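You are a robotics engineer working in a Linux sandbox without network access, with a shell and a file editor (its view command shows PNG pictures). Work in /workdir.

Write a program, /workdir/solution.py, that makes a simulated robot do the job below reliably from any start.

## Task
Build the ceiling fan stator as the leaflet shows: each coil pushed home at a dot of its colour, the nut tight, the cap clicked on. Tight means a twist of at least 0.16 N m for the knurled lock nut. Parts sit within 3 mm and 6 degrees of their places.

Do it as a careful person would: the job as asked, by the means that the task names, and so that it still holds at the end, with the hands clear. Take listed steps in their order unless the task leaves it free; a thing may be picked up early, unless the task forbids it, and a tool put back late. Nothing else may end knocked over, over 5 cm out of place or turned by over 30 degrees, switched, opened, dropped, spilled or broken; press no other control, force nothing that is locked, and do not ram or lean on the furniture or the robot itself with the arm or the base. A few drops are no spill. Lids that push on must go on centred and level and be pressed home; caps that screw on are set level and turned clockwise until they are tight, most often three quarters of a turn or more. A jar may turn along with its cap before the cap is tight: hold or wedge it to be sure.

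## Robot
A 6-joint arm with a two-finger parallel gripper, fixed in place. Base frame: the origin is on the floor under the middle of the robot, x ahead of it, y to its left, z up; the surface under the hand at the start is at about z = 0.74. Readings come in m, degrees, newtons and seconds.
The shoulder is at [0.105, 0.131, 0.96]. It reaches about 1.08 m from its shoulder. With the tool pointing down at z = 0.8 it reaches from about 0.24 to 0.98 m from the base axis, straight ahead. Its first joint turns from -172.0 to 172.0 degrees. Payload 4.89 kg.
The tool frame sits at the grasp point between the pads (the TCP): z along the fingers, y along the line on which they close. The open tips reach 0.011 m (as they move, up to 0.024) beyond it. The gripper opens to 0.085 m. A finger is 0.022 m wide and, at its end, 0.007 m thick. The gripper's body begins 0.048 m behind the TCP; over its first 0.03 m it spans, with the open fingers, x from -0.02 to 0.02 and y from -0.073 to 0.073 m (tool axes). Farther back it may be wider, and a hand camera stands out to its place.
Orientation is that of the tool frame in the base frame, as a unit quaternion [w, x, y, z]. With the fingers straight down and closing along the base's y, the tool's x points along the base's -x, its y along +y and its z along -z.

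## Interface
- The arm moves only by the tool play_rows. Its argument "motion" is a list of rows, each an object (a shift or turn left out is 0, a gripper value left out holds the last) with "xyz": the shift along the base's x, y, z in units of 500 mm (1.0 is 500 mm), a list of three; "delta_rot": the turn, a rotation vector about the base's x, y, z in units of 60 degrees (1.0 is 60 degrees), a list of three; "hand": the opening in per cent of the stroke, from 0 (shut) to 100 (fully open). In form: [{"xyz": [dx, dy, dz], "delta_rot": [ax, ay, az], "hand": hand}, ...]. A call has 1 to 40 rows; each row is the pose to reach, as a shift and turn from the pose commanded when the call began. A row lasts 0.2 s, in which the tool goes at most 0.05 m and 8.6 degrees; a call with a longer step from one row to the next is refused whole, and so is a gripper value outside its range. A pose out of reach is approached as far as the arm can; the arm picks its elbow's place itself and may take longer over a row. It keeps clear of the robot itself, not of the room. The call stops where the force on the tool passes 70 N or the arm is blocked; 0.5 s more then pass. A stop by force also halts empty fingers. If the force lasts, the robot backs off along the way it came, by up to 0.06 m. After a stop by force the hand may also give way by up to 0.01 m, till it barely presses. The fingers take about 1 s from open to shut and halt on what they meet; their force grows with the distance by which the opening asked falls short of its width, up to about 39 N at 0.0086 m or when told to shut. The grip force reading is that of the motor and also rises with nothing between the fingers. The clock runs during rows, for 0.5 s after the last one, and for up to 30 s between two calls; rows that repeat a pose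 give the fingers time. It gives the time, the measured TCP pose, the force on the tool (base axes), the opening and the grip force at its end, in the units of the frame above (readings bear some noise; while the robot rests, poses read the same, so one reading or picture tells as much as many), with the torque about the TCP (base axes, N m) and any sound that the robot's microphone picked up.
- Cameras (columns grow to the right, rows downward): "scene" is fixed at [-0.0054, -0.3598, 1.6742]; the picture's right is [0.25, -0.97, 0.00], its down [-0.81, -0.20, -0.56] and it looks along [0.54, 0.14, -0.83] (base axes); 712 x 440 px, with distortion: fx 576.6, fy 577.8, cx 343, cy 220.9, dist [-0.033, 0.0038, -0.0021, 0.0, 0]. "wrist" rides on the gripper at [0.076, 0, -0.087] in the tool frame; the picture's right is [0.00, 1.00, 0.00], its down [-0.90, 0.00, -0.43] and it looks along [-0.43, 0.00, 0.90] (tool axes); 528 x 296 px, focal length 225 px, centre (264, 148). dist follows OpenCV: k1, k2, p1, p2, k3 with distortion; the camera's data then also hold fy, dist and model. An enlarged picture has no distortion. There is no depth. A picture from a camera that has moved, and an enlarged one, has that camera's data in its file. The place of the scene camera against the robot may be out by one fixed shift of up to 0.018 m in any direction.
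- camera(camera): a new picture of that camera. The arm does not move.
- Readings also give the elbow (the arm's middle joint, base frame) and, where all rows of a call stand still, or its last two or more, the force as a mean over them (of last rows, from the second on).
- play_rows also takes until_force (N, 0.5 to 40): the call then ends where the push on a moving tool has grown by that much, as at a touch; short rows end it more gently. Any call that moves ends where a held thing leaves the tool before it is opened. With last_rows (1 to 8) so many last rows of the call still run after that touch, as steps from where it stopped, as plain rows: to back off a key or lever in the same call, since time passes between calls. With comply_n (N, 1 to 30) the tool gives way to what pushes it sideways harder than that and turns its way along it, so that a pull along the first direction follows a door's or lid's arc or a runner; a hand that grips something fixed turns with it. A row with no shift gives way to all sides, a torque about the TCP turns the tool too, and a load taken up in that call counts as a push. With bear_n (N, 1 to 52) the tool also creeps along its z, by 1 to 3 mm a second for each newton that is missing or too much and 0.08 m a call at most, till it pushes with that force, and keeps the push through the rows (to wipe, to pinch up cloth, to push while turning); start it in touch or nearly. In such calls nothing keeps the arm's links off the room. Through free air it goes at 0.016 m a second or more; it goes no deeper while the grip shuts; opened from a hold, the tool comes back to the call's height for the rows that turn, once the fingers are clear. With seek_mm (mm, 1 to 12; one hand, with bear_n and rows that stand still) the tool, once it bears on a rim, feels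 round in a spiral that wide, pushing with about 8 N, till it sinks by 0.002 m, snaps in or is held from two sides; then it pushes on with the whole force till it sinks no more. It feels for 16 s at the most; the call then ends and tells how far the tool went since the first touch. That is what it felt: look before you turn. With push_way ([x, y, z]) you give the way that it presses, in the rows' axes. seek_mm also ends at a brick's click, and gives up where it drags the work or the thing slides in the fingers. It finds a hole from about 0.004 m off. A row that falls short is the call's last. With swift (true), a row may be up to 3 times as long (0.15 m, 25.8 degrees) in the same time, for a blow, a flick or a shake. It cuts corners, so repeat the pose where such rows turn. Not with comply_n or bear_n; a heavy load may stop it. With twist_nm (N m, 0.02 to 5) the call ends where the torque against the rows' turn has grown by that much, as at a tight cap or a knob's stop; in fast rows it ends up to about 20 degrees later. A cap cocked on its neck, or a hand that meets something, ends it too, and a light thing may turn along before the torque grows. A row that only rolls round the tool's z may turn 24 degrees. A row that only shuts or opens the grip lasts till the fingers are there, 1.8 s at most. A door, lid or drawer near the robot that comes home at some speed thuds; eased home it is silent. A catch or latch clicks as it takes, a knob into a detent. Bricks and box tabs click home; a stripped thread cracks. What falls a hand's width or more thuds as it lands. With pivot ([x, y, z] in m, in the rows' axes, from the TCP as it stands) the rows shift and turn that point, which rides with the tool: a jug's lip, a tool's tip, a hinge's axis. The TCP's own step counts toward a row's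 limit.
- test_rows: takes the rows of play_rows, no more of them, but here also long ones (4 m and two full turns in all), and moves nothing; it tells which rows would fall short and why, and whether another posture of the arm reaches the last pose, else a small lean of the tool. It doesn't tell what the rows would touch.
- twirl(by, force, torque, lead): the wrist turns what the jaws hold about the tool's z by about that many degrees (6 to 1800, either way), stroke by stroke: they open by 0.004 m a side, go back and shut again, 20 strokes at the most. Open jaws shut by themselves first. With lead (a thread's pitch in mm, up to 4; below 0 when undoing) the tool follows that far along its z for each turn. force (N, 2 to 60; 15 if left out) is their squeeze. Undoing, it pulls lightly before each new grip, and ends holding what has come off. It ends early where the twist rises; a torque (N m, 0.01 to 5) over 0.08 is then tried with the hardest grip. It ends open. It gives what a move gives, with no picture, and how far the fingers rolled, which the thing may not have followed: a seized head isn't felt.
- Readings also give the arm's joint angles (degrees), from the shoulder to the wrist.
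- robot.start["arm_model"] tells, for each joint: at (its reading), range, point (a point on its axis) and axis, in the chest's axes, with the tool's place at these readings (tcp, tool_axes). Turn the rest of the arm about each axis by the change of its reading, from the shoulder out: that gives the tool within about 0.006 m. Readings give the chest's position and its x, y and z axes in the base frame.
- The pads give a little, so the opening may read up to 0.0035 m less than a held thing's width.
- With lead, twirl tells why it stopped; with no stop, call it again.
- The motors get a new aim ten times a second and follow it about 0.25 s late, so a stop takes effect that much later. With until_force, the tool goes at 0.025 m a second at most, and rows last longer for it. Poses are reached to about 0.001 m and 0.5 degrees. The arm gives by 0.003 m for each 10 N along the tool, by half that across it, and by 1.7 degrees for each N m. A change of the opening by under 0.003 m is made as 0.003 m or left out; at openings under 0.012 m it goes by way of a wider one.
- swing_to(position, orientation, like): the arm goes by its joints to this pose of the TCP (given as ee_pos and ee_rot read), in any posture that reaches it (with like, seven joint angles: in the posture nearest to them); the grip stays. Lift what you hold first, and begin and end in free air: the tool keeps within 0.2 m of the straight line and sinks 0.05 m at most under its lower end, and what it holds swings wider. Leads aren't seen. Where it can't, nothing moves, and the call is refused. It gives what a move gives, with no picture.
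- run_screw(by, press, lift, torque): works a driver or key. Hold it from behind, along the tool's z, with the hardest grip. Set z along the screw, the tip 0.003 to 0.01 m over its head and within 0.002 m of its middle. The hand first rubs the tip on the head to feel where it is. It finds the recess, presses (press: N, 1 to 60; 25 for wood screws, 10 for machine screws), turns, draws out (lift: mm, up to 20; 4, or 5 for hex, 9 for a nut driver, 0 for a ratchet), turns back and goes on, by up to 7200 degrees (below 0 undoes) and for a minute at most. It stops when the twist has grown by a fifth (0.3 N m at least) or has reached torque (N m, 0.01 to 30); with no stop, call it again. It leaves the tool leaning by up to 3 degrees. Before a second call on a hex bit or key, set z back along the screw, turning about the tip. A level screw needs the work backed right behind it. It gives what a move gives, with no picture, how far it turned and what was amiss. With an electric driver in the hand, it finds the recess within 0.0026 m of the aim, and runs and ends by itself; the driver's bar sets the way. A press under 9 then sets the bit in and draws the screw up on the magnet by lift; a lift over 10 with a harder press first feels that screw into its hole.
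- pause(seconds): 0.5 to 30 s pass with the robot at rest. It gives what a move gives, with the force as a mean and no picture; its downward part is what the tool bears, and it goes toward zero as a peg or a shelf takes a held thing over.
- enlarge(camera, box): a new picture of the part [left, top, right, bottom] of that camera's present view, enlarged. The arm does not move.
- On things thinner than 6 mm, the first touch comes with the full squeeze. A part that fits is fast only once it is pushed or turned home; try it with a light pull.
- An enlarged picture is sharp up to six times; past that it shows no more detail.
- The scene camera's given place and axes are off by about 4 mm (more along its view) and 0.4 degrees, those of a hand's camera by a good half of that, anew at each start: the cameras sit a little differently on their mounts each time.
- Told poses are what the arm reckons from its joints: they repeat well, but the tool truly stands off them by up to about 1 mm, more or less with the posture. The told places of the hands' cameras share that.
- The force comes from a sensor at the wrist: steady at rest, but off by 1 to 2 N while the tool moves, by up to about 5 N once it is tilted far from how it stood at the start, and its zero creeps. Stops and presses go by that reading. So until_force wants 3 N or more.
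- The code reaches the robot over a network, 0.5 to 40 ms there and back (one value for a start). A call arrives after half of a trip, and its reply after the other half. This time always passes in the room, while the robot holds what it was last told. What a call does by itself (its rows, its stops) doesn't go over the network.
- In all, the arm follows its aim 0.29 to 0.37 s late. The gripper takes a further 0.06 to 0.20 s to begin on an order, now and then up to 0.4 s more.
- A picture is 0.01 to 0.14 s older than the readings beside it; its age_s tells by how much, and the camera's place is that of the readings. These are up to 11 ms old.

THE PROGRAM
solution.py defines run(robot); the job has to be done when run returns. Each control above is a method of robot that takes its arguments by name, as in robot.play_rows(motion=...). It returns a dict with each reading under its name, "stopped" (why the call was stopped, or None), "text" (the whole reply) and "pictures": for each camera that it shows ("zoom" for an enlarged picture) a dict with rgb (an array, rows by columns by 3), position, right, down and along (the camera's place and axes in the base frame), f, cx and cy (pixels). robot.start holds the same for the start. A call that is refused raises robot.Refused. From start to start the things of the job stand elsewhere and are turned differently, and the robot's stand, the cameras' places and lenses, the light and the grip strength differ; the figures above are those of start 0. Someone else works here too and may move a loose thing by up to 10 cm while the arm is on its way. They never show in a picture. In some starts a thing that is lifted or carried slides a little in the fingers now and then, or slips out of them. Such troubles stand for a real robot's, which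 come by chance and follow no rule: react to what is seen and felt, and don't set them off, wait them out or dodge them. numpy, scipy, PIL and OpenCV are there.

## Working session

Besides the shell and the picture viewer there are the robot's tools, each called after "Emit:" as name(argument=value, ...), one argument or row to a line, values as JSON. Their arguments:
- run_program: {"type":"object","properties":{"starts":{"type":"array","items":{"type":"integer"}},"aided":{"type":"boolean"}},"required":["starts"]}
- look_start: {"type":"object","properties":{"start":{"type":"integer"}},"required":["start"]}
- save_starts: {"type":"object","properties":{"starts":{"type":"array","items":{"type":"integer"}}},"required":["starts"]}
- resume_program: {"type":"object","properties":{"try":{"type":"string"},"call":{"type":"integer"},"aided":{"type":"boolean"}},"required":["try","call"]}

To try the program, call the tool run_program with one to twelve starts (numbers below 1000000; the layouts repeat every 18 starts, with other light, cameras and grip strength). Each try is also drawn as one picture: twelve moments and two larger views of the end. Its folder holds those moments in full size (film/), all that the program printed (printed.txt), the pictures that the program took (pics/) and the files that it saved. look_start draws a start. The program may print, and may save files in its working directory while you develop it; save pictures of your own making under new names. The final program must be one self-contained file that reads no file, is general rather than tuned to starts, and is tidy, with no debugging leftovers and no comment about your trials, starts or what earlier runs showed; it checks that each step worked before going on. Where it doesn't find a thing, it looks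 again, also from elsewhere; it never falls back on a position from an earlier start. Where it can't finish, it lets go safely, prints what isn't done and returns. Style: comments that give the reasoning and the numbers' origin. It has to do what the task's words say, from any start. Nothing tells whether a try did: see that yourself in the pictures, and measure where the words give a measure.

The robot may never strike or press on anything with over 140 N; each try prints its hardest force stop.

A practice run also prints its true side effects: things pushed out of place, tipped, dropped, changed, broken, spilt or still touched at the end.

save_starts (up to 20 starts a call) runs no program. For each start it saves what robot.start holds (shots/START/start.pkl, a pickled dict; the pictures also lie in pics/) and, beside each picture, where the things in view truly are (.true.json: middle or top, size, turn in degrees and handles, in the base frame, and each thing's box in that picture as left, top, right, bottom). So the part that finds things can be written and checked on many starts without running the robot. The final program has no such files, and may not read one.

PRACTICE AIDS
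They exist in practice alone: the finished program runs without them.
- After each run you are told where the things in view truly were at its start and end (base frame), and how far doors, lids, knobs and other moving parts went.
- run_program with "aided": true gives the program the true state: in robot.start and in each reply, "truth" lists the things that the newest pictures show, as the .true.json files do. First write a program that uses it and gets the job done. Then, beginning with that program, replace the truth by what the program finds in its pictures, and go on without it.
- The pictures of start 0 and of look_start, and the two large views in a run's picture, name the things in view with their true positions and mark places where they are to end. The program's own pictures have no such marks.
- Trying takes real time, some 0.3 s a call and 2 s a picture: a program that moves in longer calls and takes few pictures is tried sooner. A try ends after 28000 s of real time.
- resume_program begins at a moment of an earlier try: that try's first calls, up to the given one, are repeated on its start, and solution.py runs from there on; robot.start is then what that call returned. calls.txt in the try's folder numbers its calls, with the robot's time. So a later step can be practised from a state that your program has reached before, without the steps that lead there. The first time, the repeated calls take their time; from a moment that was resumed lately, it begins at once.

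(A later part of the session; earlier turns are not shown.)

Emit:
run_program(
  starts=[112,113,114,115,116,117,118,119,120,121,122,123],
)

```text
start 112: the program ran to its end; ended at 1448 s after 727 calls; force stops 0; side effects: none; picture: runs/032_start112/film.png
truly, at the start (base frame, m): red coil middle [0.778, -0.316, 0.766], turned 62.0 degrees; red coil middle [0.799, -0.276, 0.766], turned -45.0 degrees; yellow coil middle [0.795, -0.195, 0.766], turned -135.0 degrees; yellow coil middle [0.718, -0.272, 0.766], turned -135.0 degrees; blue coil middle [0.676, -0.008, 0.751], turned -60.0 degrees; blue coil middle [0.776, -0.153, 0.766], turned 61.0 degrees; red coil middle [0.632, -0.112, 0.766], turned -152.0 degrees; red coil middle [0.757, -0.234, 0.766], turned -135.0 degrees; yellow coil middle [0.675, -0.23, 0.766], turned -45.0 degrees; yellow coil middle [0.714, -0.204, 0.766], turned 150.0 degrees; blue coil middle [0.864, -0.269, 0.766], turned -39.0 degrees; blue coil middle [0.603, -0.189, 0.766], turned 134.0 degrees; joint cup middle [0.522, -0.512, 0.757], turned -135.0 degrees; shaft spacer middle [0.437, -0.59, 0.762], turned 102.0 degrees; shaft bearing middle [0.468, -0.41, 0.757], turned 41.0 degrees; fibre washer middle [0.392, -0.555, 0.763], turned -135.0 degrees
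truly, at the end (base frame, m): red coil middle [0.636, -0.34, 0.809], turned 45.0 degrees; red coil middle [0.552, -0.424, 0.809], turned 45.0 degrees; yellow coil middle [0.635, -0.424, 0.809], turned 135.0 degrees; yellow coil middle [0.579, -0.325, 0.809], turned 105.0 degrees; blue coil middle [0.651, -0.367, 0.809], turned 15.0 degrees; blue coil middle [0.651, -0.398, 0.809], turned 165.0 degrees; red coil middle [0.578, -0.439, 0.809], turned -105.0 degrees; red coil middle [0.61, -0.325, 0.809], turned 75.0 degrees; yellow coil middle [0.553, -0.34, 0.809], turned -45.0 degrees; yellow coil middle [0.608, -0.439, 0.809], turned -75.0 degrees; blue coil middle [0.537, -0.396, 0.809], turned 15.0 degrees; blue coil middle [0.537, -0.366, 0.809], turned 164.0 degrees; joint cup middle [0.594, -0.382, 0.821], turned -107.0 degrees; shaft spacer middle [0.594, -0.382, 0.829], turned 130.0 degrees; shaft bearing middle [0.594, -0.382, 0.844], turned 0.0 degrees; knurled lock nut middle [0.594, -0.382, 0.858], turned 3.0 degrees
232 Trying again: the coil has slid too far in the fingers
278 Trying again: the part slipped out of the fingers
630 Trying again: the part slipped out of the fingers
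724 The stator is built.

start 113: the program ran to its end; ended at 1558 s after 722 calls; force stops 0; side effects: none; picture: runs/032_start113/film.png
truly, at the start (base frame, m): red coil middle [0.844, -0.375, 0.766], turned 113.0 degrees; red coil middle [0.925, -0.346, 0.766], turned 23.0 degrees; yellow coil middle [0.902, -0.23, 0.766], turned -135.0 degrees; yellow coil middle [0.812, -0.327, 0.766], turned -149.0 degrees; blue coil middle [0.776, -0.125, 0.766], turned -14.0 degrees; blue coil middle [0.884, -0.174, 0.766], turned 172.0 degrees; red coil middle [0.687, -0.153, 0.751], turned -95.0 degrees; red coil middle [0.863, -0.269, 0.766], turned -135.0 degrees; yellow coil middle [0.727, -0.266, 0.766], turned 32.0 degrees; yellow coil middle [0.82, -0.226, 0.766], turned -45.0 degrees; blue coil middle [1.0, -0.25, 0.751], turned -179.0 degrees; blue coil middle [0.69, -0.218, 0.766], turned -159.0 degrees; joint cup middle [0.578, -0.562, 0.757], turned 179.0 degrees; shaft spacer middle [0.505, -0.653, 0.762], turned -171.0 degrees; shaft bearing middle [0.554, -0.447, 0.757], turned -82.0 degrees; fibre washer middle [0.499, -0.59, 0.763], turned -135.0 degrees
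truly, at the end (base frame, m): red coil middle [0.742, -0.376, 0.809], turned -135.0 degrees; red coil middle [0.658, -0.459, 0.809], turned 45.0 degrees; yellow coil middle [0.742, -0.46, 0.809], turned 135.0 degrees; yellow coil middle [0.686, -0.36, 0.809], turned 105.0 degrees; blue coil middle [0.643, -0.432, 0.809], turned 15.0 degrees; blue coil middle [0.757, -0.433, 0.809], turned 165.0 degrees; red coil middle [0.684, -0.474, 0.809], turned -105.0 degrees; red coil middle [0.716, -0.361, 0.809], turned 75.0 degrees; yellow coil middle [0.659, -0.375, 0.809], turned -45.0 degrees; yellow coil middle [0.715, -0.475, 0.809], turned 105.0 degrees; blue coil middle [0.757, -0.403, 0.809], turned -165.0 degrees; blue coil middle [0.643, -0.401, 0.809], turned 165.0 degrees; joint cup middle [0.7, -0.417, 0.821], turned -165.0 degrees; shaft spacer middle [0.7, -0.417, 0.829], turned -155.0 degrees; shaft bearing middle [0.7, -0.418, 0.844], turned -83.0 degrees; knurled lock nut middle [0.7, -0.417, 0.858], turned -116.0 degrees
719 The stator is built.

start 114: the program ran to its end; ended at 1715 s after 853 calls; force stops 0; side effects: none; picture: runs/032_start114/film.png
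truly, at the start (base frame, m): red coil middle [0.96, -0.206, 0.766], turned 128.0 degrees; red coil middle [0.976, -0.17, 0.766], turned -45.0 degrees; yellow coil middle [0.989, -0.098, 0.766], turned 84.0 degrees; yellow coil middle [0.888, -0.191, 0.766], turned -8.0 degrees; blue coil middle [0.841, 0.063, 0.754], turned 100.0 degrees; blue coil middle [0.999, -0.026, 0.751], turned -166.0 degrees; red coil middle [0.786, 0.013, 0.754], turned -59.0 degrees; red coil middle [0.933, -0.127, 0.766], turned -135.0 degrees; yellow coil middle [0.852, -0.124, 0.766], turned -45.0 degrees; yellow coil middle [0.891, -0.085, 0.766], turned -45.0 degrees; blue coil middle [1.015, -0.131, 0.766], turned -45.0 degrees; blue coil middle [0.718, -0.051, 0.751], turned -122.0 degrees; joint cup middle [0.737, -0.424, 0.757], turned 161.0 degrees; shaft spacer middle [0.595, -0.309, 0.762], turned -126.0 degrees; shaft bearing middle [0.665, -0.341, 0.757], turned 148.0 degrees; fibre washer middle [0.569, -0.449, 0.763], turned -135.0 degrees
truly, at the end (base frame, m): red coil middle [0.813, -0.235, 0.809], turned 45.0 degrees; red coil middle [0.729, -0.318, 0.809], turned 45.0 degrees; yellow coil middle [0.786, -0.334, 0.809], turned -75.0 degrees; yellow coil middle [0.756, -0.219, 0.809], turned -75.0 degrees; blue coil middle [0.828, -0.262, 0.809], turned -165.0 degrees; blue coil middle [0.828, -0.292, 0.809], turned -15.0 degrees; red coil middle [0.755, -0.333, 0.809], turned 75.0 degrees; red coil middle [0.787, -0.22, 0.809], turned 75.0 degrees; yellow coil middle [0.813, -0.318, 0.809], turned -45.0 degrees; yellow coil middle [0.73, -0.234, 0.809], turned -45.0 degrees; blue coil middle [0.714, -0.261, 0.809], turned -15.0 degrees; blue coil middle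 [0.714, -0.291, 0.809], turned 15.0 degrees; joint cup middle [0.771, -0.277, 0.821], turned 174.0 degrees; shaft spacer middle [0.771, -0.277, 0.829], turned -111.0 degrees; shaft bearing middle [0.771, -0.276, 0.844], turned 117.0 degrees; knurled lock nut middle [0.771, -0.276, 0.859], turned 4.0 degrees
243 Trying again: the fingers did not close on the yellow coil
850 The stator is built.

start 115: the program ran to its end; ended at 1692 s after 795 calls; force stops 0; side effects: none; picture: runs/032_start115/film.png
truly, at the start (base frame, m): red coil middle [0.889, -0.306, 0.766], turned -112.0 degrees; red coil middle [0.905, -0.241, 0.766], turned -45.0 degrees; yellow coil middle [0.961, -0.134, 0.751], turned -47.0 degrees; yellow coil middle [0.789, -0.243, 0.766], turned -45.0 degrees; blue coil middle [0.854, -0.069, 0.766], turned 121.0 degrees; blue coil middle [0.859, -0.117, 0.766], turned -45.0 degrees; red coil middle [0.776, -0.145, 0.766], turned -132.0 degrees; red coil middle [0.863, -0.198, 0.766], turned -135.0 degrees; yellow coil middle [0.781, -0.195, 0.766], turned -45.0 degrees; yellow coil middle [0.82, -0.156, 0.766], turned -45.0 degrees; blue coil middle [0.95, -0.257, 0.766], turned -95.0 degrees; blue coil middle [0.706, -0.13, 0.766], turned -140.0 degrees; joint cup middle [0.665, -0.48, 0.757], turned -130.0 degrees; shaft spacer middle [0.609, -0.518, 0.762], turned -111.0 degrees; shaft bearing middle [0.588, -0.439, 0.757], turned 161.0 degrees; fibre washer middle [0.498, -0.52, 0.763], turned -135.0 degrees
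truly, at the end (base frame, m): red coil middle [0.742, -0.305, 0.809], turned -135.0 degrees; red coil middle [0.684, -0.404, 0.809], turned 75.0 degrees; yellow coil middle [0.741, -0.389, 0.809], turned -45.0 degrees; yellow coil middle [0.685, -0.29, 0.809], turned -75.0 degrees; blue coil middle [0.757, -0.362, 0.809], turned 165.0 degrees; blue coil middle [0.643, -0.362, 0.809], turned 15.0 degrees; red coil middle [0.716, -0.29, 0.809], turned 75.0 degrees; red coil middle [0.658, -0.389, 0.809], turned -135.0 degrees; yellow coil middle [0.659, -0.305, 0.809], turned -45.0 degrees; yellow coil middle [0.715, -0.404, 0.809], turned 105.0 degrees; blue coil middle [0.757, -0.332, 0.809], turned -165.0 degrees; blue coil middle [0.643, -0.331, 0.809], turned 165.0 degrees; joint cup middle [0.7, -0.347, 0.821], turned -92.0 degrees; shaft spacer middle [0.7, -0.347, 0.829], turned -92.0 degrees; shaft bearing middle [0.7, -0.347, 0.844], turned -146.0 degrees; knurled lock nut middle [0.7, -0.347, 0.858], turned -113.0 degrees
104 Trying again: the part slipped out of the fingers
364 Trying again: the part slipped out of the fingers
385 Trying again: the part slipped out of the fingers
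792 The stator is built.

start 116: the program did not end by itself; ended at 47 s after 28 calls; force stops 0; side effects: none; picture: runs/032_start116/film.png
truly, at the start (base frame, m): red coil middle [0.76, -0.173, 0.766], turned -45.0 degrees; red coil middle [0.799, -0.135, 0.766], turned -45.0 degrees; yellow coil middle [0.8, -0.072, 0.766], turned -85.0 degrees; yellow coil middle [0.718, -0.131, 0.766], turned -135.0 degrees; blue coil middle [0.707, 0.014, 0.766], turned -91.0 degrees; blue coil middle [0.801, 0.031, 0.751], turned 144.0 degrees; red coil middle [0.669, -0.028, 0.766], turned 19.0 degrees; red coil middle [0.765, -0.105, 0.766], turned -117.0 degrees; yellow coil middle [0.675, -0.089, 0.766], turned -45.0 degrees; yellow coil middle [0.742, -0.05, 0.766], turned 150.0 degrees; blue coil middle [0.838, -0.096, 0.766], turned -45.0 degrees; blue coil middle [0.605, 0.041, 0.751], turned 5.0 degrees; joint cup middle [0.546, -0.376, 0.757], turned -52.0 degrees; shaft spacer middle [0.389, -0.47, 0.762], turned -163.0 degrees; shaft bearing middle [0.467, -0.279, 0.757], turned 96.0 degrees; fibre washer middle [0.392, -0.414, 0.763], turned -135.0 degrees
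truly, at the end (base frame, m): red coil middle [0.76, -0.173, 0.766], turned -45.0 degrees; red coil middle [0.799, -0.135, 0.766], turned -45.0 degrees; yellow coil middle [0.8, -0.072, 0.766], turned -85.0 degrees; yellow coil middle [0.718, -0.131, 0.766], turned -135.0 degrees; blue coil middle [0.707, 0.014, 0.766], turned -91.0 degrees; blue coil middle [0.801, 0.031, 0.751], turned 144.0 degrees; red coil middle [0.669, -0.028, 0.766], turned 19.0 degrees; red coil middle [0.765, -0.105, 0.766], turned -117.0 degrees; yellow coil middle [0.675, -0.089, 0.766], turned -45.0 degrees; yellow coil middle [0.742, -0.05, 0.766], turned 150.0 degrees; blue coil middle [0.838, -0.096, 0.766], turned -45.0 degrees; blue coil middle [0.605, 0.041, 0.751], turned 5.0 degrees; joint cup middle [0.546, -0.376, 0.757], turned -52.0 degrees; shaft spacer middle [0.389, -0.47, 0.762], turned -163.0 degrees; shaft bearing middle [0.467, -0.279, 0.757], turned 96.0 degrees; fibre washer middle [0.392, -0.414, 0.763], turned -135.0 degrees

start 117: the program ran to its end; ended at 1511 s after 702 calls; force stops 0; side effects: none; picture: runs/032_start117/film.png
truly, at the start (base frame, m): red coil middle [0.834, -0.202, 0.766], turned 119.0 degrees; red coil middle [0.898, -0.167, 0.766], turned 53.0 degrees; yellow coil middle [0.875, -0.055, 0.766], turned -81.0 degrees; yellow coil middle [0.781, -0.157, 0.766], turned 59.0 degrees; blue coil middle [0.753, 0.104, 0.754], turned 59.0 degrees; blue coil middle [0.791, 0.0, 0.766], turned -159.0 degrees; red coil middle [0.693, 0.045, 0.754], turned -1.0 degrees; red coil middle [0.827, -0.092, 0.766], turned -135.0 degrees; yellow coil middle [0.729, -0.06, 0.766], turned 102.0 degrees; yellow coil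 middle [0.785, -0.049, 0.766], turned -45.0 degrees; blue coil middle [0.938, -0.121, 0.766], turned 42.0 degrees; blue coil middle [0.657, 0.022, 0.754], turned 44.0 degrees; joint cup middle [0.515, -0.508, 0.757], turned -72.0 degrees; shaft spacer middle [0.605, -0.363, 0.762], turned 78.0 degrees; shaft bearing middle [0.597, -0.447, 0.757], turned 168.0 degrees; fibre washer middle [0.463, -0.414, 0.763], turned -135.0 degrees
truly, at the end (base frame, m): red coil middle [0.707, -0.199, 0.809], turned 45.0 degrees; red coil middle [0.623, -0.282, 0.809], turned 45.0 degrees; yellow coil middle [0.706, -0.283, 0.809], turned -45.0 degrees; yellow coil middle [0.65, -0.183, 0.809], turned -75.0 degrees; blue coil middle [0.722, -0.226, 0.809], turned 15.0 degrees; blue coil middle [0.608, -0.225, 0.809], turned 165.0 degrees; red coil middle [0.649, -0.297, 0.809], turned 75.0 degrees; red coil middle [0.681, -0.184, 0.809], turned 75.0 degrees; yellow coil middle [0.624, -0.198, 0.809], turned 135.0 degrees; yellow coil middle [0.679, -0.298, 0.809], turned 105.0 degrees; blue coil middle [0.608, -0.255, 0.809], turned 15.0 degrees; blue coil middle [0.722, -0.257, 0.809], turned 165.0 degrees; joint cup middle [0.665, -0.24, 0.821], turned -14.0 degrees; shaft spacer middle [0.665, -0.24, 0.829], turned 136.0 degrees; shaft bearing middle [0.665, -0.24, 0.844], turned 180.0 degrees; knurled lock nut middle [0.665, -0.24, 0.858], turned -108.0 degrees
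525 Trying again: the part slipped out of the fingers
699 The stator is built.

start 118: the program ran to its end; ended at 1330 s after 646 calls; force stops 0; side effects: none; picture: runs/032_start118/film.png
truly, at the start (base frame, m): red coil middle [0.824, -0.163, 0.766], turned -59.0 degrees; red coil middle [0.87, -0.135, 0.766], turned -45.0 degrees; yellow coil middle [0.88, -0.077, 0.766], turned -9.0 degrees; yellow coil middle [0.788, -0.131, 0.766], turned -135.0 degrees; blue coil middle [0.732, 0.105, 0.751], turned -123.0 degrees; blue coil middle [0.824, -0.011, 0.766], turned -45.0 degrees; red coil middle [0.709, 0.06, 0.754], turned 86.0 degrees; red coil middle [0.827, -0.092, 0.766], turned -135.0 degrees; yellow coil middle [0.746, -0.089, 0.766], turned -45.0 degrees; yellow coil middle [0.785, -0.05, 0.766], turned -45.0 degrees; blue coil middle [0.951, -0.1, 0.766], turned -126.0 degrees; blue coil middle [0.706, -0.002, 0.766], turned -143.0 degrees; joint cup middle [0.561, -0.46, 0.757], turned -166.0 degrees; shaft spacer middle [0.616, -0.376, 0.762], turned 36.0 degrees; shaft bearing middle [0.544, -0.306, 0.757], turned -59.0 degrees; fibre washer middle [0.463, -0.414, 0.763], turned -135.0 degrees
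truly, at the end (base frame, m): red coil middle [0.707, -0.199, 0.809], turned -136.0 degrees; red coil middle [0.623, -0.282, 0.809], turned 44.0 degrees; yellow coil middle [0.706, -0.283, 0.809], turned -46.0 degrees; yellow coil middle [0.65, -0.183, 0.809], turned 104.0 degrees; blue coil middle [0.722, -0.226, 0.809], turned -165.0 degrees; blue coil middle [0.607, -0.255, 0.809], turned 15.0 degrees; red coil middle [0.648, -0.297, 0.809], turned 74.0 degrees; red coil middle [0.681, -0.184, 0.809], turned 74.0 degrees; yellow coil middle [0.624, -0.198, 0.809], turned -46.0 degrees; yellow coil middle [0.679, -0.298, 0.809], turned 104.0 degrees; blue coil middle [0.722, -0.256, 0.809], turned -16.0 degrees; blue coil middle [0.608, -0.224, 0.809], turned 164.0 degrees; joint cup middle [0.665, -0.24, 0.821], turned -169.0 degrees; shaft spacer middle [0.665, -0.24, 0.829], turned 62.0 degrees; shaft bearing middle [0.665, -0.241, 0.844], turned -77.0 degrees; knurled lock nut middle [0.665, -0.241, 0.859], turned -27.0 degrees
643 The stator is built.

start 119: the program ran to its end; ended at 1676 s after 826 calls; force stops 0; side effects: none; picture: runs/032_start119/film.png
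truly, at the start (base frame, m): red coil middle [0.921, -0.293, 0.766], turned 38.0 degrees; red coil middle [0.976, -0.24, 0.766], turned -45.0 degrees; yellow coil middle [1.037, -0.14, 0.751], turned 147.0 degrees; yellow coil middle [0.894, -0.237, 0.766], turned -135.0 degrees; blue coil middle [0.84, -0.013, 0.754], turned -166.0 degrees; blue coil middle [0.917, -0.148, 0.766], turned -27.0 degrees; red coil middle [0.845, -0.129, 0.766], turned -1.0 degrees; red coil middle [0.933, -0.198, 0.766], turned -135.0 degrees; yellow coil middle [0.822, -0.222, 0.766], turned 6.0 degrees; yellow coil middle [0.877, -0.175, 0.766], turned -60.0 degrees; blue coil middle [1.063, -0.168, 0.751], turned 131.0 degrees; blue coil middle [0.752, -0.105, 0.754], turned -79.0 degrees; joint cup middle [0.682, -0.542, 0.757], turned -64.0 degrees; shaft spacer middle [0.503, -0.511, 0.762], turned -151.0 degrees; shaft bearing middle [0.713, -0.454, 0.757], turned 85.0 degrees; fibre washer middle [0.569, -0.52, 0.763], turned -135.0 degrees
truly, at the end (base frame, m): red coil middle [0.813, -0.305, 0.809], turned 45.0 degrees; red coil middle [0.755, -0.403, 0.809], turned 75.0 degrees; yellow coil middle [0.812, -0.388, 0.809], turned -45.0 degrees; yellow coil middle [0.73, -0.304, 0.809], turned 135.0 degrees; blue coil middle [0.828, -0.362, 0.809], turned 165.0 degrees; blue coil middle [0.714, -0.331, 0.809], turned -15.0 degrees; red coil middle [0.729, -0.388, 0.809], turned 45.0 degrees; red coil middle [0.787, -0.29, 0.809], turned 75.0 degrees; yellow coil middle [0.756, -0.289, 0.809], turned 105.0 degrees; yellow coil middle [0.786, -0.404, 0.809], turned 105.0 degrees; blue coil middle [0.828, -0.331, 0.809], turned -165.0 degrees; blue coil middle [0.714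, -0.362, 0.809], turned -165.0 degrees; joint cup middle [0.771, -0.346, 0.821], turned -54.0 degrees; shaft spacer middle [0.771, -0.346, 0.829], turned -103.0 degrees; shaft bearing middle [0.771, -0.347, 0.844], turned 129.0 degrees; knurled lock nut middle [0.771, -0.346, 0.858], turned 133.0 degrees
724 Trying again: the part slipped out of the fingers
748 Trying again: the part slipped out of the fingers
823 The stator is built.

start 120: the program ran to its end; ended at 1522 s after 774 calls; force stops 0; side effects: none; picture: runs/032_start120/film.png
truly, at the start (base frame, m): red coil middle [0.865, -0.232, 0.766], turned -89.0 degrees; red coil middle [0.922, -0.19, 0.766], turned -142.0 degrees; yellow coil middle [0.885, -0.08, 0.766], turned -10.0 degrees; yellow coil middle [0.824, -0.166, 0.766], turned -135.0 degrees; blue coil middle [0.765, -0.001, 0.766], turned -122.0 degrees; blue coil middle [0.844, -0.054, 0.766], turned -136.0 degrees; red coil middle [0.778, -0.042, 0.766], turned -135.0 degrees; red coil middle [0.863, -0.127, 0.766], turned -135.0 degrees; yellow coil middle [0.781, -0.124, 0.766], turned -45.0 degrees; yellow coil middle [0.82, -0.085, 0.766], turned -45.0 degrees; blue coil middle [0.944, -0.131, 0.766], turned -45.0 degrees; blue coil middle [0.694, 0.005, 0.751], turned -124.0 degrees; joint cup middle [0.643, -0.393, 0.757], turned -55.0 degrees; shaft spacer middle [0.551, -0.47, 0.762], turned -120.0 degrees; shaft bearing middle [0.528, -0.528, 0.757], turned -149.0 degrees; fibre washer middle [0.499, -0.449, 0.763], turned -135.0 degrees
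truly, at the end (base frame, m): red coil middle [0.742, -0.234, 0.809], turned -135.0 degrees; red coil middle [0.659, -0.317, 0.809], turned -135.0 degrees; yellow coil middle [0.742, -0.318, 0.809], turned -45.0 degrees; yellow coil middle [0.686, -0.219, 0.809], turned 105.0 degrees; blue coil middle [0.643, -0.291, 0.809], turned -165.0 degrees; blue coil middle [0.644, -0.26, 0.809], turned 165.0 degrees; red coil middle [0.684, -0.333, 0.809], turned 75.0 degrees; red coil middle [0.716, -0.219, 0.809], turned 75.0 degrees; yellow coil middle [0.659, -0.234, 0.809], turned -45.0 degrees; yellow coil middle [0.715, -0.333, 0.809], turned 105.0 degrees; blue coil middle [0.757, -0.292, 0.809], turned 165.0 degrees; blue coil middle [0.758, -0.261, 0.809], turned 15.0 degrees; joint cup middle [0.7, -0.276, 0.821], turned 27.0 degrees; shaft spacer middle [0.701, -0.276, 0.829], turned -104.0 degrees; shaft bearing middle [0.701, -0.276, 0.844], turned -49.0 degrees; knurled lock nut middle [0.701, -0.276, 0.859], turned -179.0 degrees
149 Trying again: the part slipped out of the fingers
540 Trying again: the part slipped out of the fingers
623 Trying again: the part slipped out of the fingers
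771 The stator is built.

start 121: the program ran to its end; ended at 1557 s after 740 calls; force stops 0; side effects: none; picture: runs/032_start121/film.png
truly, at the start (base frame, m): red coil middle [0.797, -0.237, 0.766], turned 84.0 degrees; red coil middle [0.836, -0.19, 0.766], turned 56.0 degrees; yellow coil middle [0.831, -0.088, 0.766], turned -135.0 degrees; yellow coil middle [0.707, -0.175, 0.766], turned 6.0 degrees; blue coil middle [0.744, 0.02, 0.766], turned 35.0 degrees; blue coil middle [0.804, 0.033, 0.751], turned 128.0 degrees; red coil middle [0.643, -0.002, 0.754], turned -138.0 degrees; red coil middle [0.792, -0.127, 0.766], turned -135.0 degrees; yellow coil middle [0.694, -0.129, 0.766], turned 52.0 degrees; yellow coil middle [0.763, -0.071, 0.766], turned 99.0 degrees; blue coil middle [0.873, -0.05, 0.751], turned 40.0 degrees; blue coil middle [0.612, -0.082, 0.766], turned 168.0 degrees; joint cup middle [0.593, -0.438, 0.757], turned -66.0 degrees; shaft spacer middle [0.481, -0.365, 0.762], turned -25.0 degrees; shaft bearing middle [0.495, -0.308, 0.757], turned 160.0 degrees; fibre washer middle [0.428, -0.449, 0.763], turned -135.0 degrees
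truly, at the end (base frame, m): red coil middle [0.672, -0.234, 0.809], turned 45.0 degrees; red coil middle [0.646, -0.219, 0.809], turned -105.0 degrees; yellow coil middle [0.671, -0.318, 0.809], turned 135.0 degrees; yellow coil middle [0.589, -0.234, 0.809], turned 135.0 degrees; blue coil middle [0.573, -0.291, 0.809], turned 15.0 degrees; blue coil middle [0.687, -0.261, 0.809], turned -165.0 degrees; red coil middle [0.614, -0.333, 0.809], turned -105.0 degrees; red coil middle [0.588, -0.318, 0.809], turned -135.0 degrees; yellow coil middle [0.615, -0.219, 0.809], turned -75.0 degrees; yellow coil middle [0.645, -0.333, 0.809], turned -75.0 degrees; blue coil middle [0.687, -0.292, 0.809], turned -15.0 degrees; blue coil middle [0.573, -0.26, 0.809], turned 165.0 degrees; joint cup middle [0.63, -0.276, 0.821], turned -59.0 degrees; shaft spacer middle [0.63, -0.276, 0.829], turned -4.0 degrees; shaft bearing middle [0.63, -0.276, 0.844], turned 136.0 degrees; knurled lock nut middle [0.63, -0.276, 0.858], turned -110.0 degrees
77 Trying again: the fingers did not close on the red coil
737 The stator is built.

start 122: the program ran to its end; ended at 1675 s after 861 calls; force stops 0; side effects: none; picture: runs/032_start122/film.png
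truly, at the start (base frame, m): red coil middle [0.777, -0.247, 0.766], turned 161.0 degrees; red coil middle [0.799, -0.205, 0.766], turned -45.0 degrees; yellow coil middle [0.811, -0.1, 0.766], turned 128.0 degrees; yellow coil middle [0.716, -0.185, 0.766], turned 40.0 degrees; blue coil middle [0.726, 0.04, 0.751], turned -74.0 degrees; blue coil middle [0.753, -0.081, 0.766], turned -45.0 degrees; red coil middle [0.66, -0.028, 0.766], turned 13.0 degrees; red coil middle [0.767, -0.137, 0.766], turned -90.0 degrees; yellow coil middle [0.65, -0.151, 0.766], turned 77.0 degrees; yellow coil middle [0.714, -0.12, 0.766], turned -45.0 degrees; blue coil middle [0.845, -0.13, 0.766], turned -70.0 degrees; blue coil middle [0.622, -0.102, 0.766], turned -98.0 degrees; joint cup middle [0.558, -0.459, 0.757], turned -144.0 degrees; shaft spacer middle [0.388, -0.418, 0.762], turned 169.0 degrees; shaft bearing middle [0.499, -0.378, 0.757], turned 116.0 degrees; fibre washer middle [0.392, -0.484, 0.763], turned -135.0 degrees
truly, at the end (base frame, m): red coil middle [0.636, -0.27, 0.809], turned 45.0 degrees; red coil middle [0.61, -0.255, 0.809], turned -105.0 degrees; yellow coil middle [0.636, -0.354, 0.809], turned 135.0 degrees; yellow coil middle [0.553, -0.269, 0.809], turned -45.0 degrees; blue coil middle [0.652, -0.296, 0.809], turned 15.0 degrees; blue coil middle [0.537, -0.326, 0.809], turned 15.0 degrees; red coil middle [0.578, -0.368, 0.809], turned 75.0 degrees; red coil middle [0.553, -0.353, 0.809], turned 45.0 degrees; yellow coil middle [0.58, -0.254, 0.809], turned 105.0 degrees; yellow coil middle [0.609, -0.369, 0.809], turned 105.0 degrees; blue coil middle [0.651, -0.327, 0.809], turned 165.0 degrees; blue coil middle [0.538, -0.296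, 0.809], turned -15.0 degrees; joint cup middle [0.595, -0.311, 0.821], turned -127.0 degrees; shaft spacer middle [0.595, -0.312, 0.829], turned 146.0 degrees; shaft bearing middle [0.595, -0.312, 0.844], turned -177.0 degrees; knurled lock nut middle [0.594, -0.311, 0.859], turned -37.0 degrees
55 Trying again: the coil has slid too far in the fingers
550 Trying again: the part slipped out of the fingers
635 Trying again: the part slipped out of the fingers
661 Trying again: the part slipped out of the fingers
858 The stator is built.

start 123: the program ran to its end; ended at 1705 s after 830 calls; force stops 0; side effects: none; picture: runs/032_start123/film.png
truly, at the start (base frame, m): red coil middle [0.911, -0.276, 0.766], turned -34.0 degrees; red coil middle [0.944, -0.234, 0.766], turned 118.0 degrees; yellow coil middle [0.955, -0.125, 0.766], turned 126.0 degrees; yellow coil middle [0.859, -0.202, 0.766], turned -135.0 degrees; blue coil middle [0.848, 0.003, 0.766], turned 179.0 degrees; blue coil middle [0.931, -0.07, 0.766], turned -78.0 degrees; red coil middle [0.735, -0.03, 0.751], turned -124.0 degrees; red coil middle [0.899, -0.176, 0.766], turned 136.0 degrees; yellow coil middle [0.798, -0.161, 0.766], turned 138.0 degrees; yellow coil middle [0.885, -0.101, 0.766], turned 141.0 degrees; blue coil middle [0.996, -0.183, 0.766], turned 121.0 degrees; blue coil middle [0.706, -0.086, 0.754], turned -72.0 degrees; joint cup middle [0.631, -0.463, 0.757], turned 40.0 degrees; shaft spacer middle [0.485, -0.472, 0.762], turned 119.0 degrees; shaft bearing middle [0.592, -0.39, 0.757], turned 56.0 degrees; fibre washer middle [0.534, -0.484, 0.763], turned -135.0 degrees
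truly, at the end (base frame, m): red coil middle [0.778, -0.27, 0.809], turned -135.0 degrees; red coil middle [0.694, -0.353, 0.809], turned -135.0 degrees; yellow coil middle [0.777, -0.354, 0.809], turned 135.0 degrees; yellow coil middle [0.695, -0.269, 0.809], turned 135.0 degrees; blue coil middle [0.793, -0.327, 0.809], turned -15.0 degrees; blue coil middle [0.679, -0.327, 0.809], turned 15.0 degrees; red coil middle [0.72, -0.368, 0.809], turned -105.0 degrees; red coil middle [0.752, -0.255, 0.809], turned 75.0 degrees; yellow coil middle [0.721, -0.254, 0.809], turned 105.0 degrees; yellow coil middle [0.751, -0.369, 0.809], turned -75.0 degrees; blue coil middle [0.679, -0.296, 0.809], turned 165.0 degrees; blue coil middle [0.793, -0.296, 0.809], turned 15.0 degrees; joint cup middle [0.736, -0.312, 0.821], turned 50.0 degrees; shaft spacer middle [0.736, -0.312, 0.829], turned 167.0 degrees; shaft bearing middle [0.736, -0.312, 0.844], turned 69.0 degrees; knurled lock nut middle [0.736, -0.311, 0.859], turned -117.0 degrees
372 Trying again: a finger met something on its way down
383 Trying again: a finger met something on its way down
395 Trying again: a finger met something on its way down
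827 The stator is built.
```

```bash
cd /workdir; ls runs/032_start116; cat runs/032_start116/printed.txt; cat runs/032_start116/calls.txt; tail -30 runs/032_start116/log.txt; wc -l src/*.py
```

```text
calls.txt
film
film.png
pics
printed.txt
solution.py
1 2.6 s play_rows
2 2.6 s enlarge
3 5.4 s play_rows
4 5.4 s enlarge
5 7.3 s play_rows
6 7.3 s enlarge
7 10.3 s play_rows
8 10.3 s enlarge
9 13.3 s play_rows
10 14.8 s play_rows
11 17.1 s play_rows
12 19.0 s play_rows
13 20.5 s play_rows
14 21.8 s play_rows
15 24.1 s play_rows
16 24.2 s camera
17 26.9 s play_rows
18 26.9 s enlarge
19 28.5 s play_rows
20 28.5 s enlarge
21 35.8 s play_rows
22 35.8 s enlarge
23 37.3 s play_rows
24 37.3 s enlarge
25 45.4 s play_rows
26 45.4 s enlarge
27 46.9 s play_rows
28 46.9 s enlarge
026: unaided dev build, starts 100-111: 12/12 built, no side effects (src = after lift()/slide/bluer steel changes)
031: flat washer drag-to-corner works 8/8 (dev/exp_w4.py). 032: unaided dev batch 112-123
   23 src/00_head.py
   73 src/10_geometry.py
   74 src/20_picture.py
   87 src/30_stator.py
   47 src/32_bench.py
  353 src/34_parts.py
  184 src/40_arm.py
  103 src/50_eyes.py
  276 src/60_plan.py
  183 src/70_bench.py
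  421 src/80_build.py
   11 src/90_run.py
 1835 totaltail: cannot open 'runs/032_start116/log.txt' for reading: No such file or directory
```

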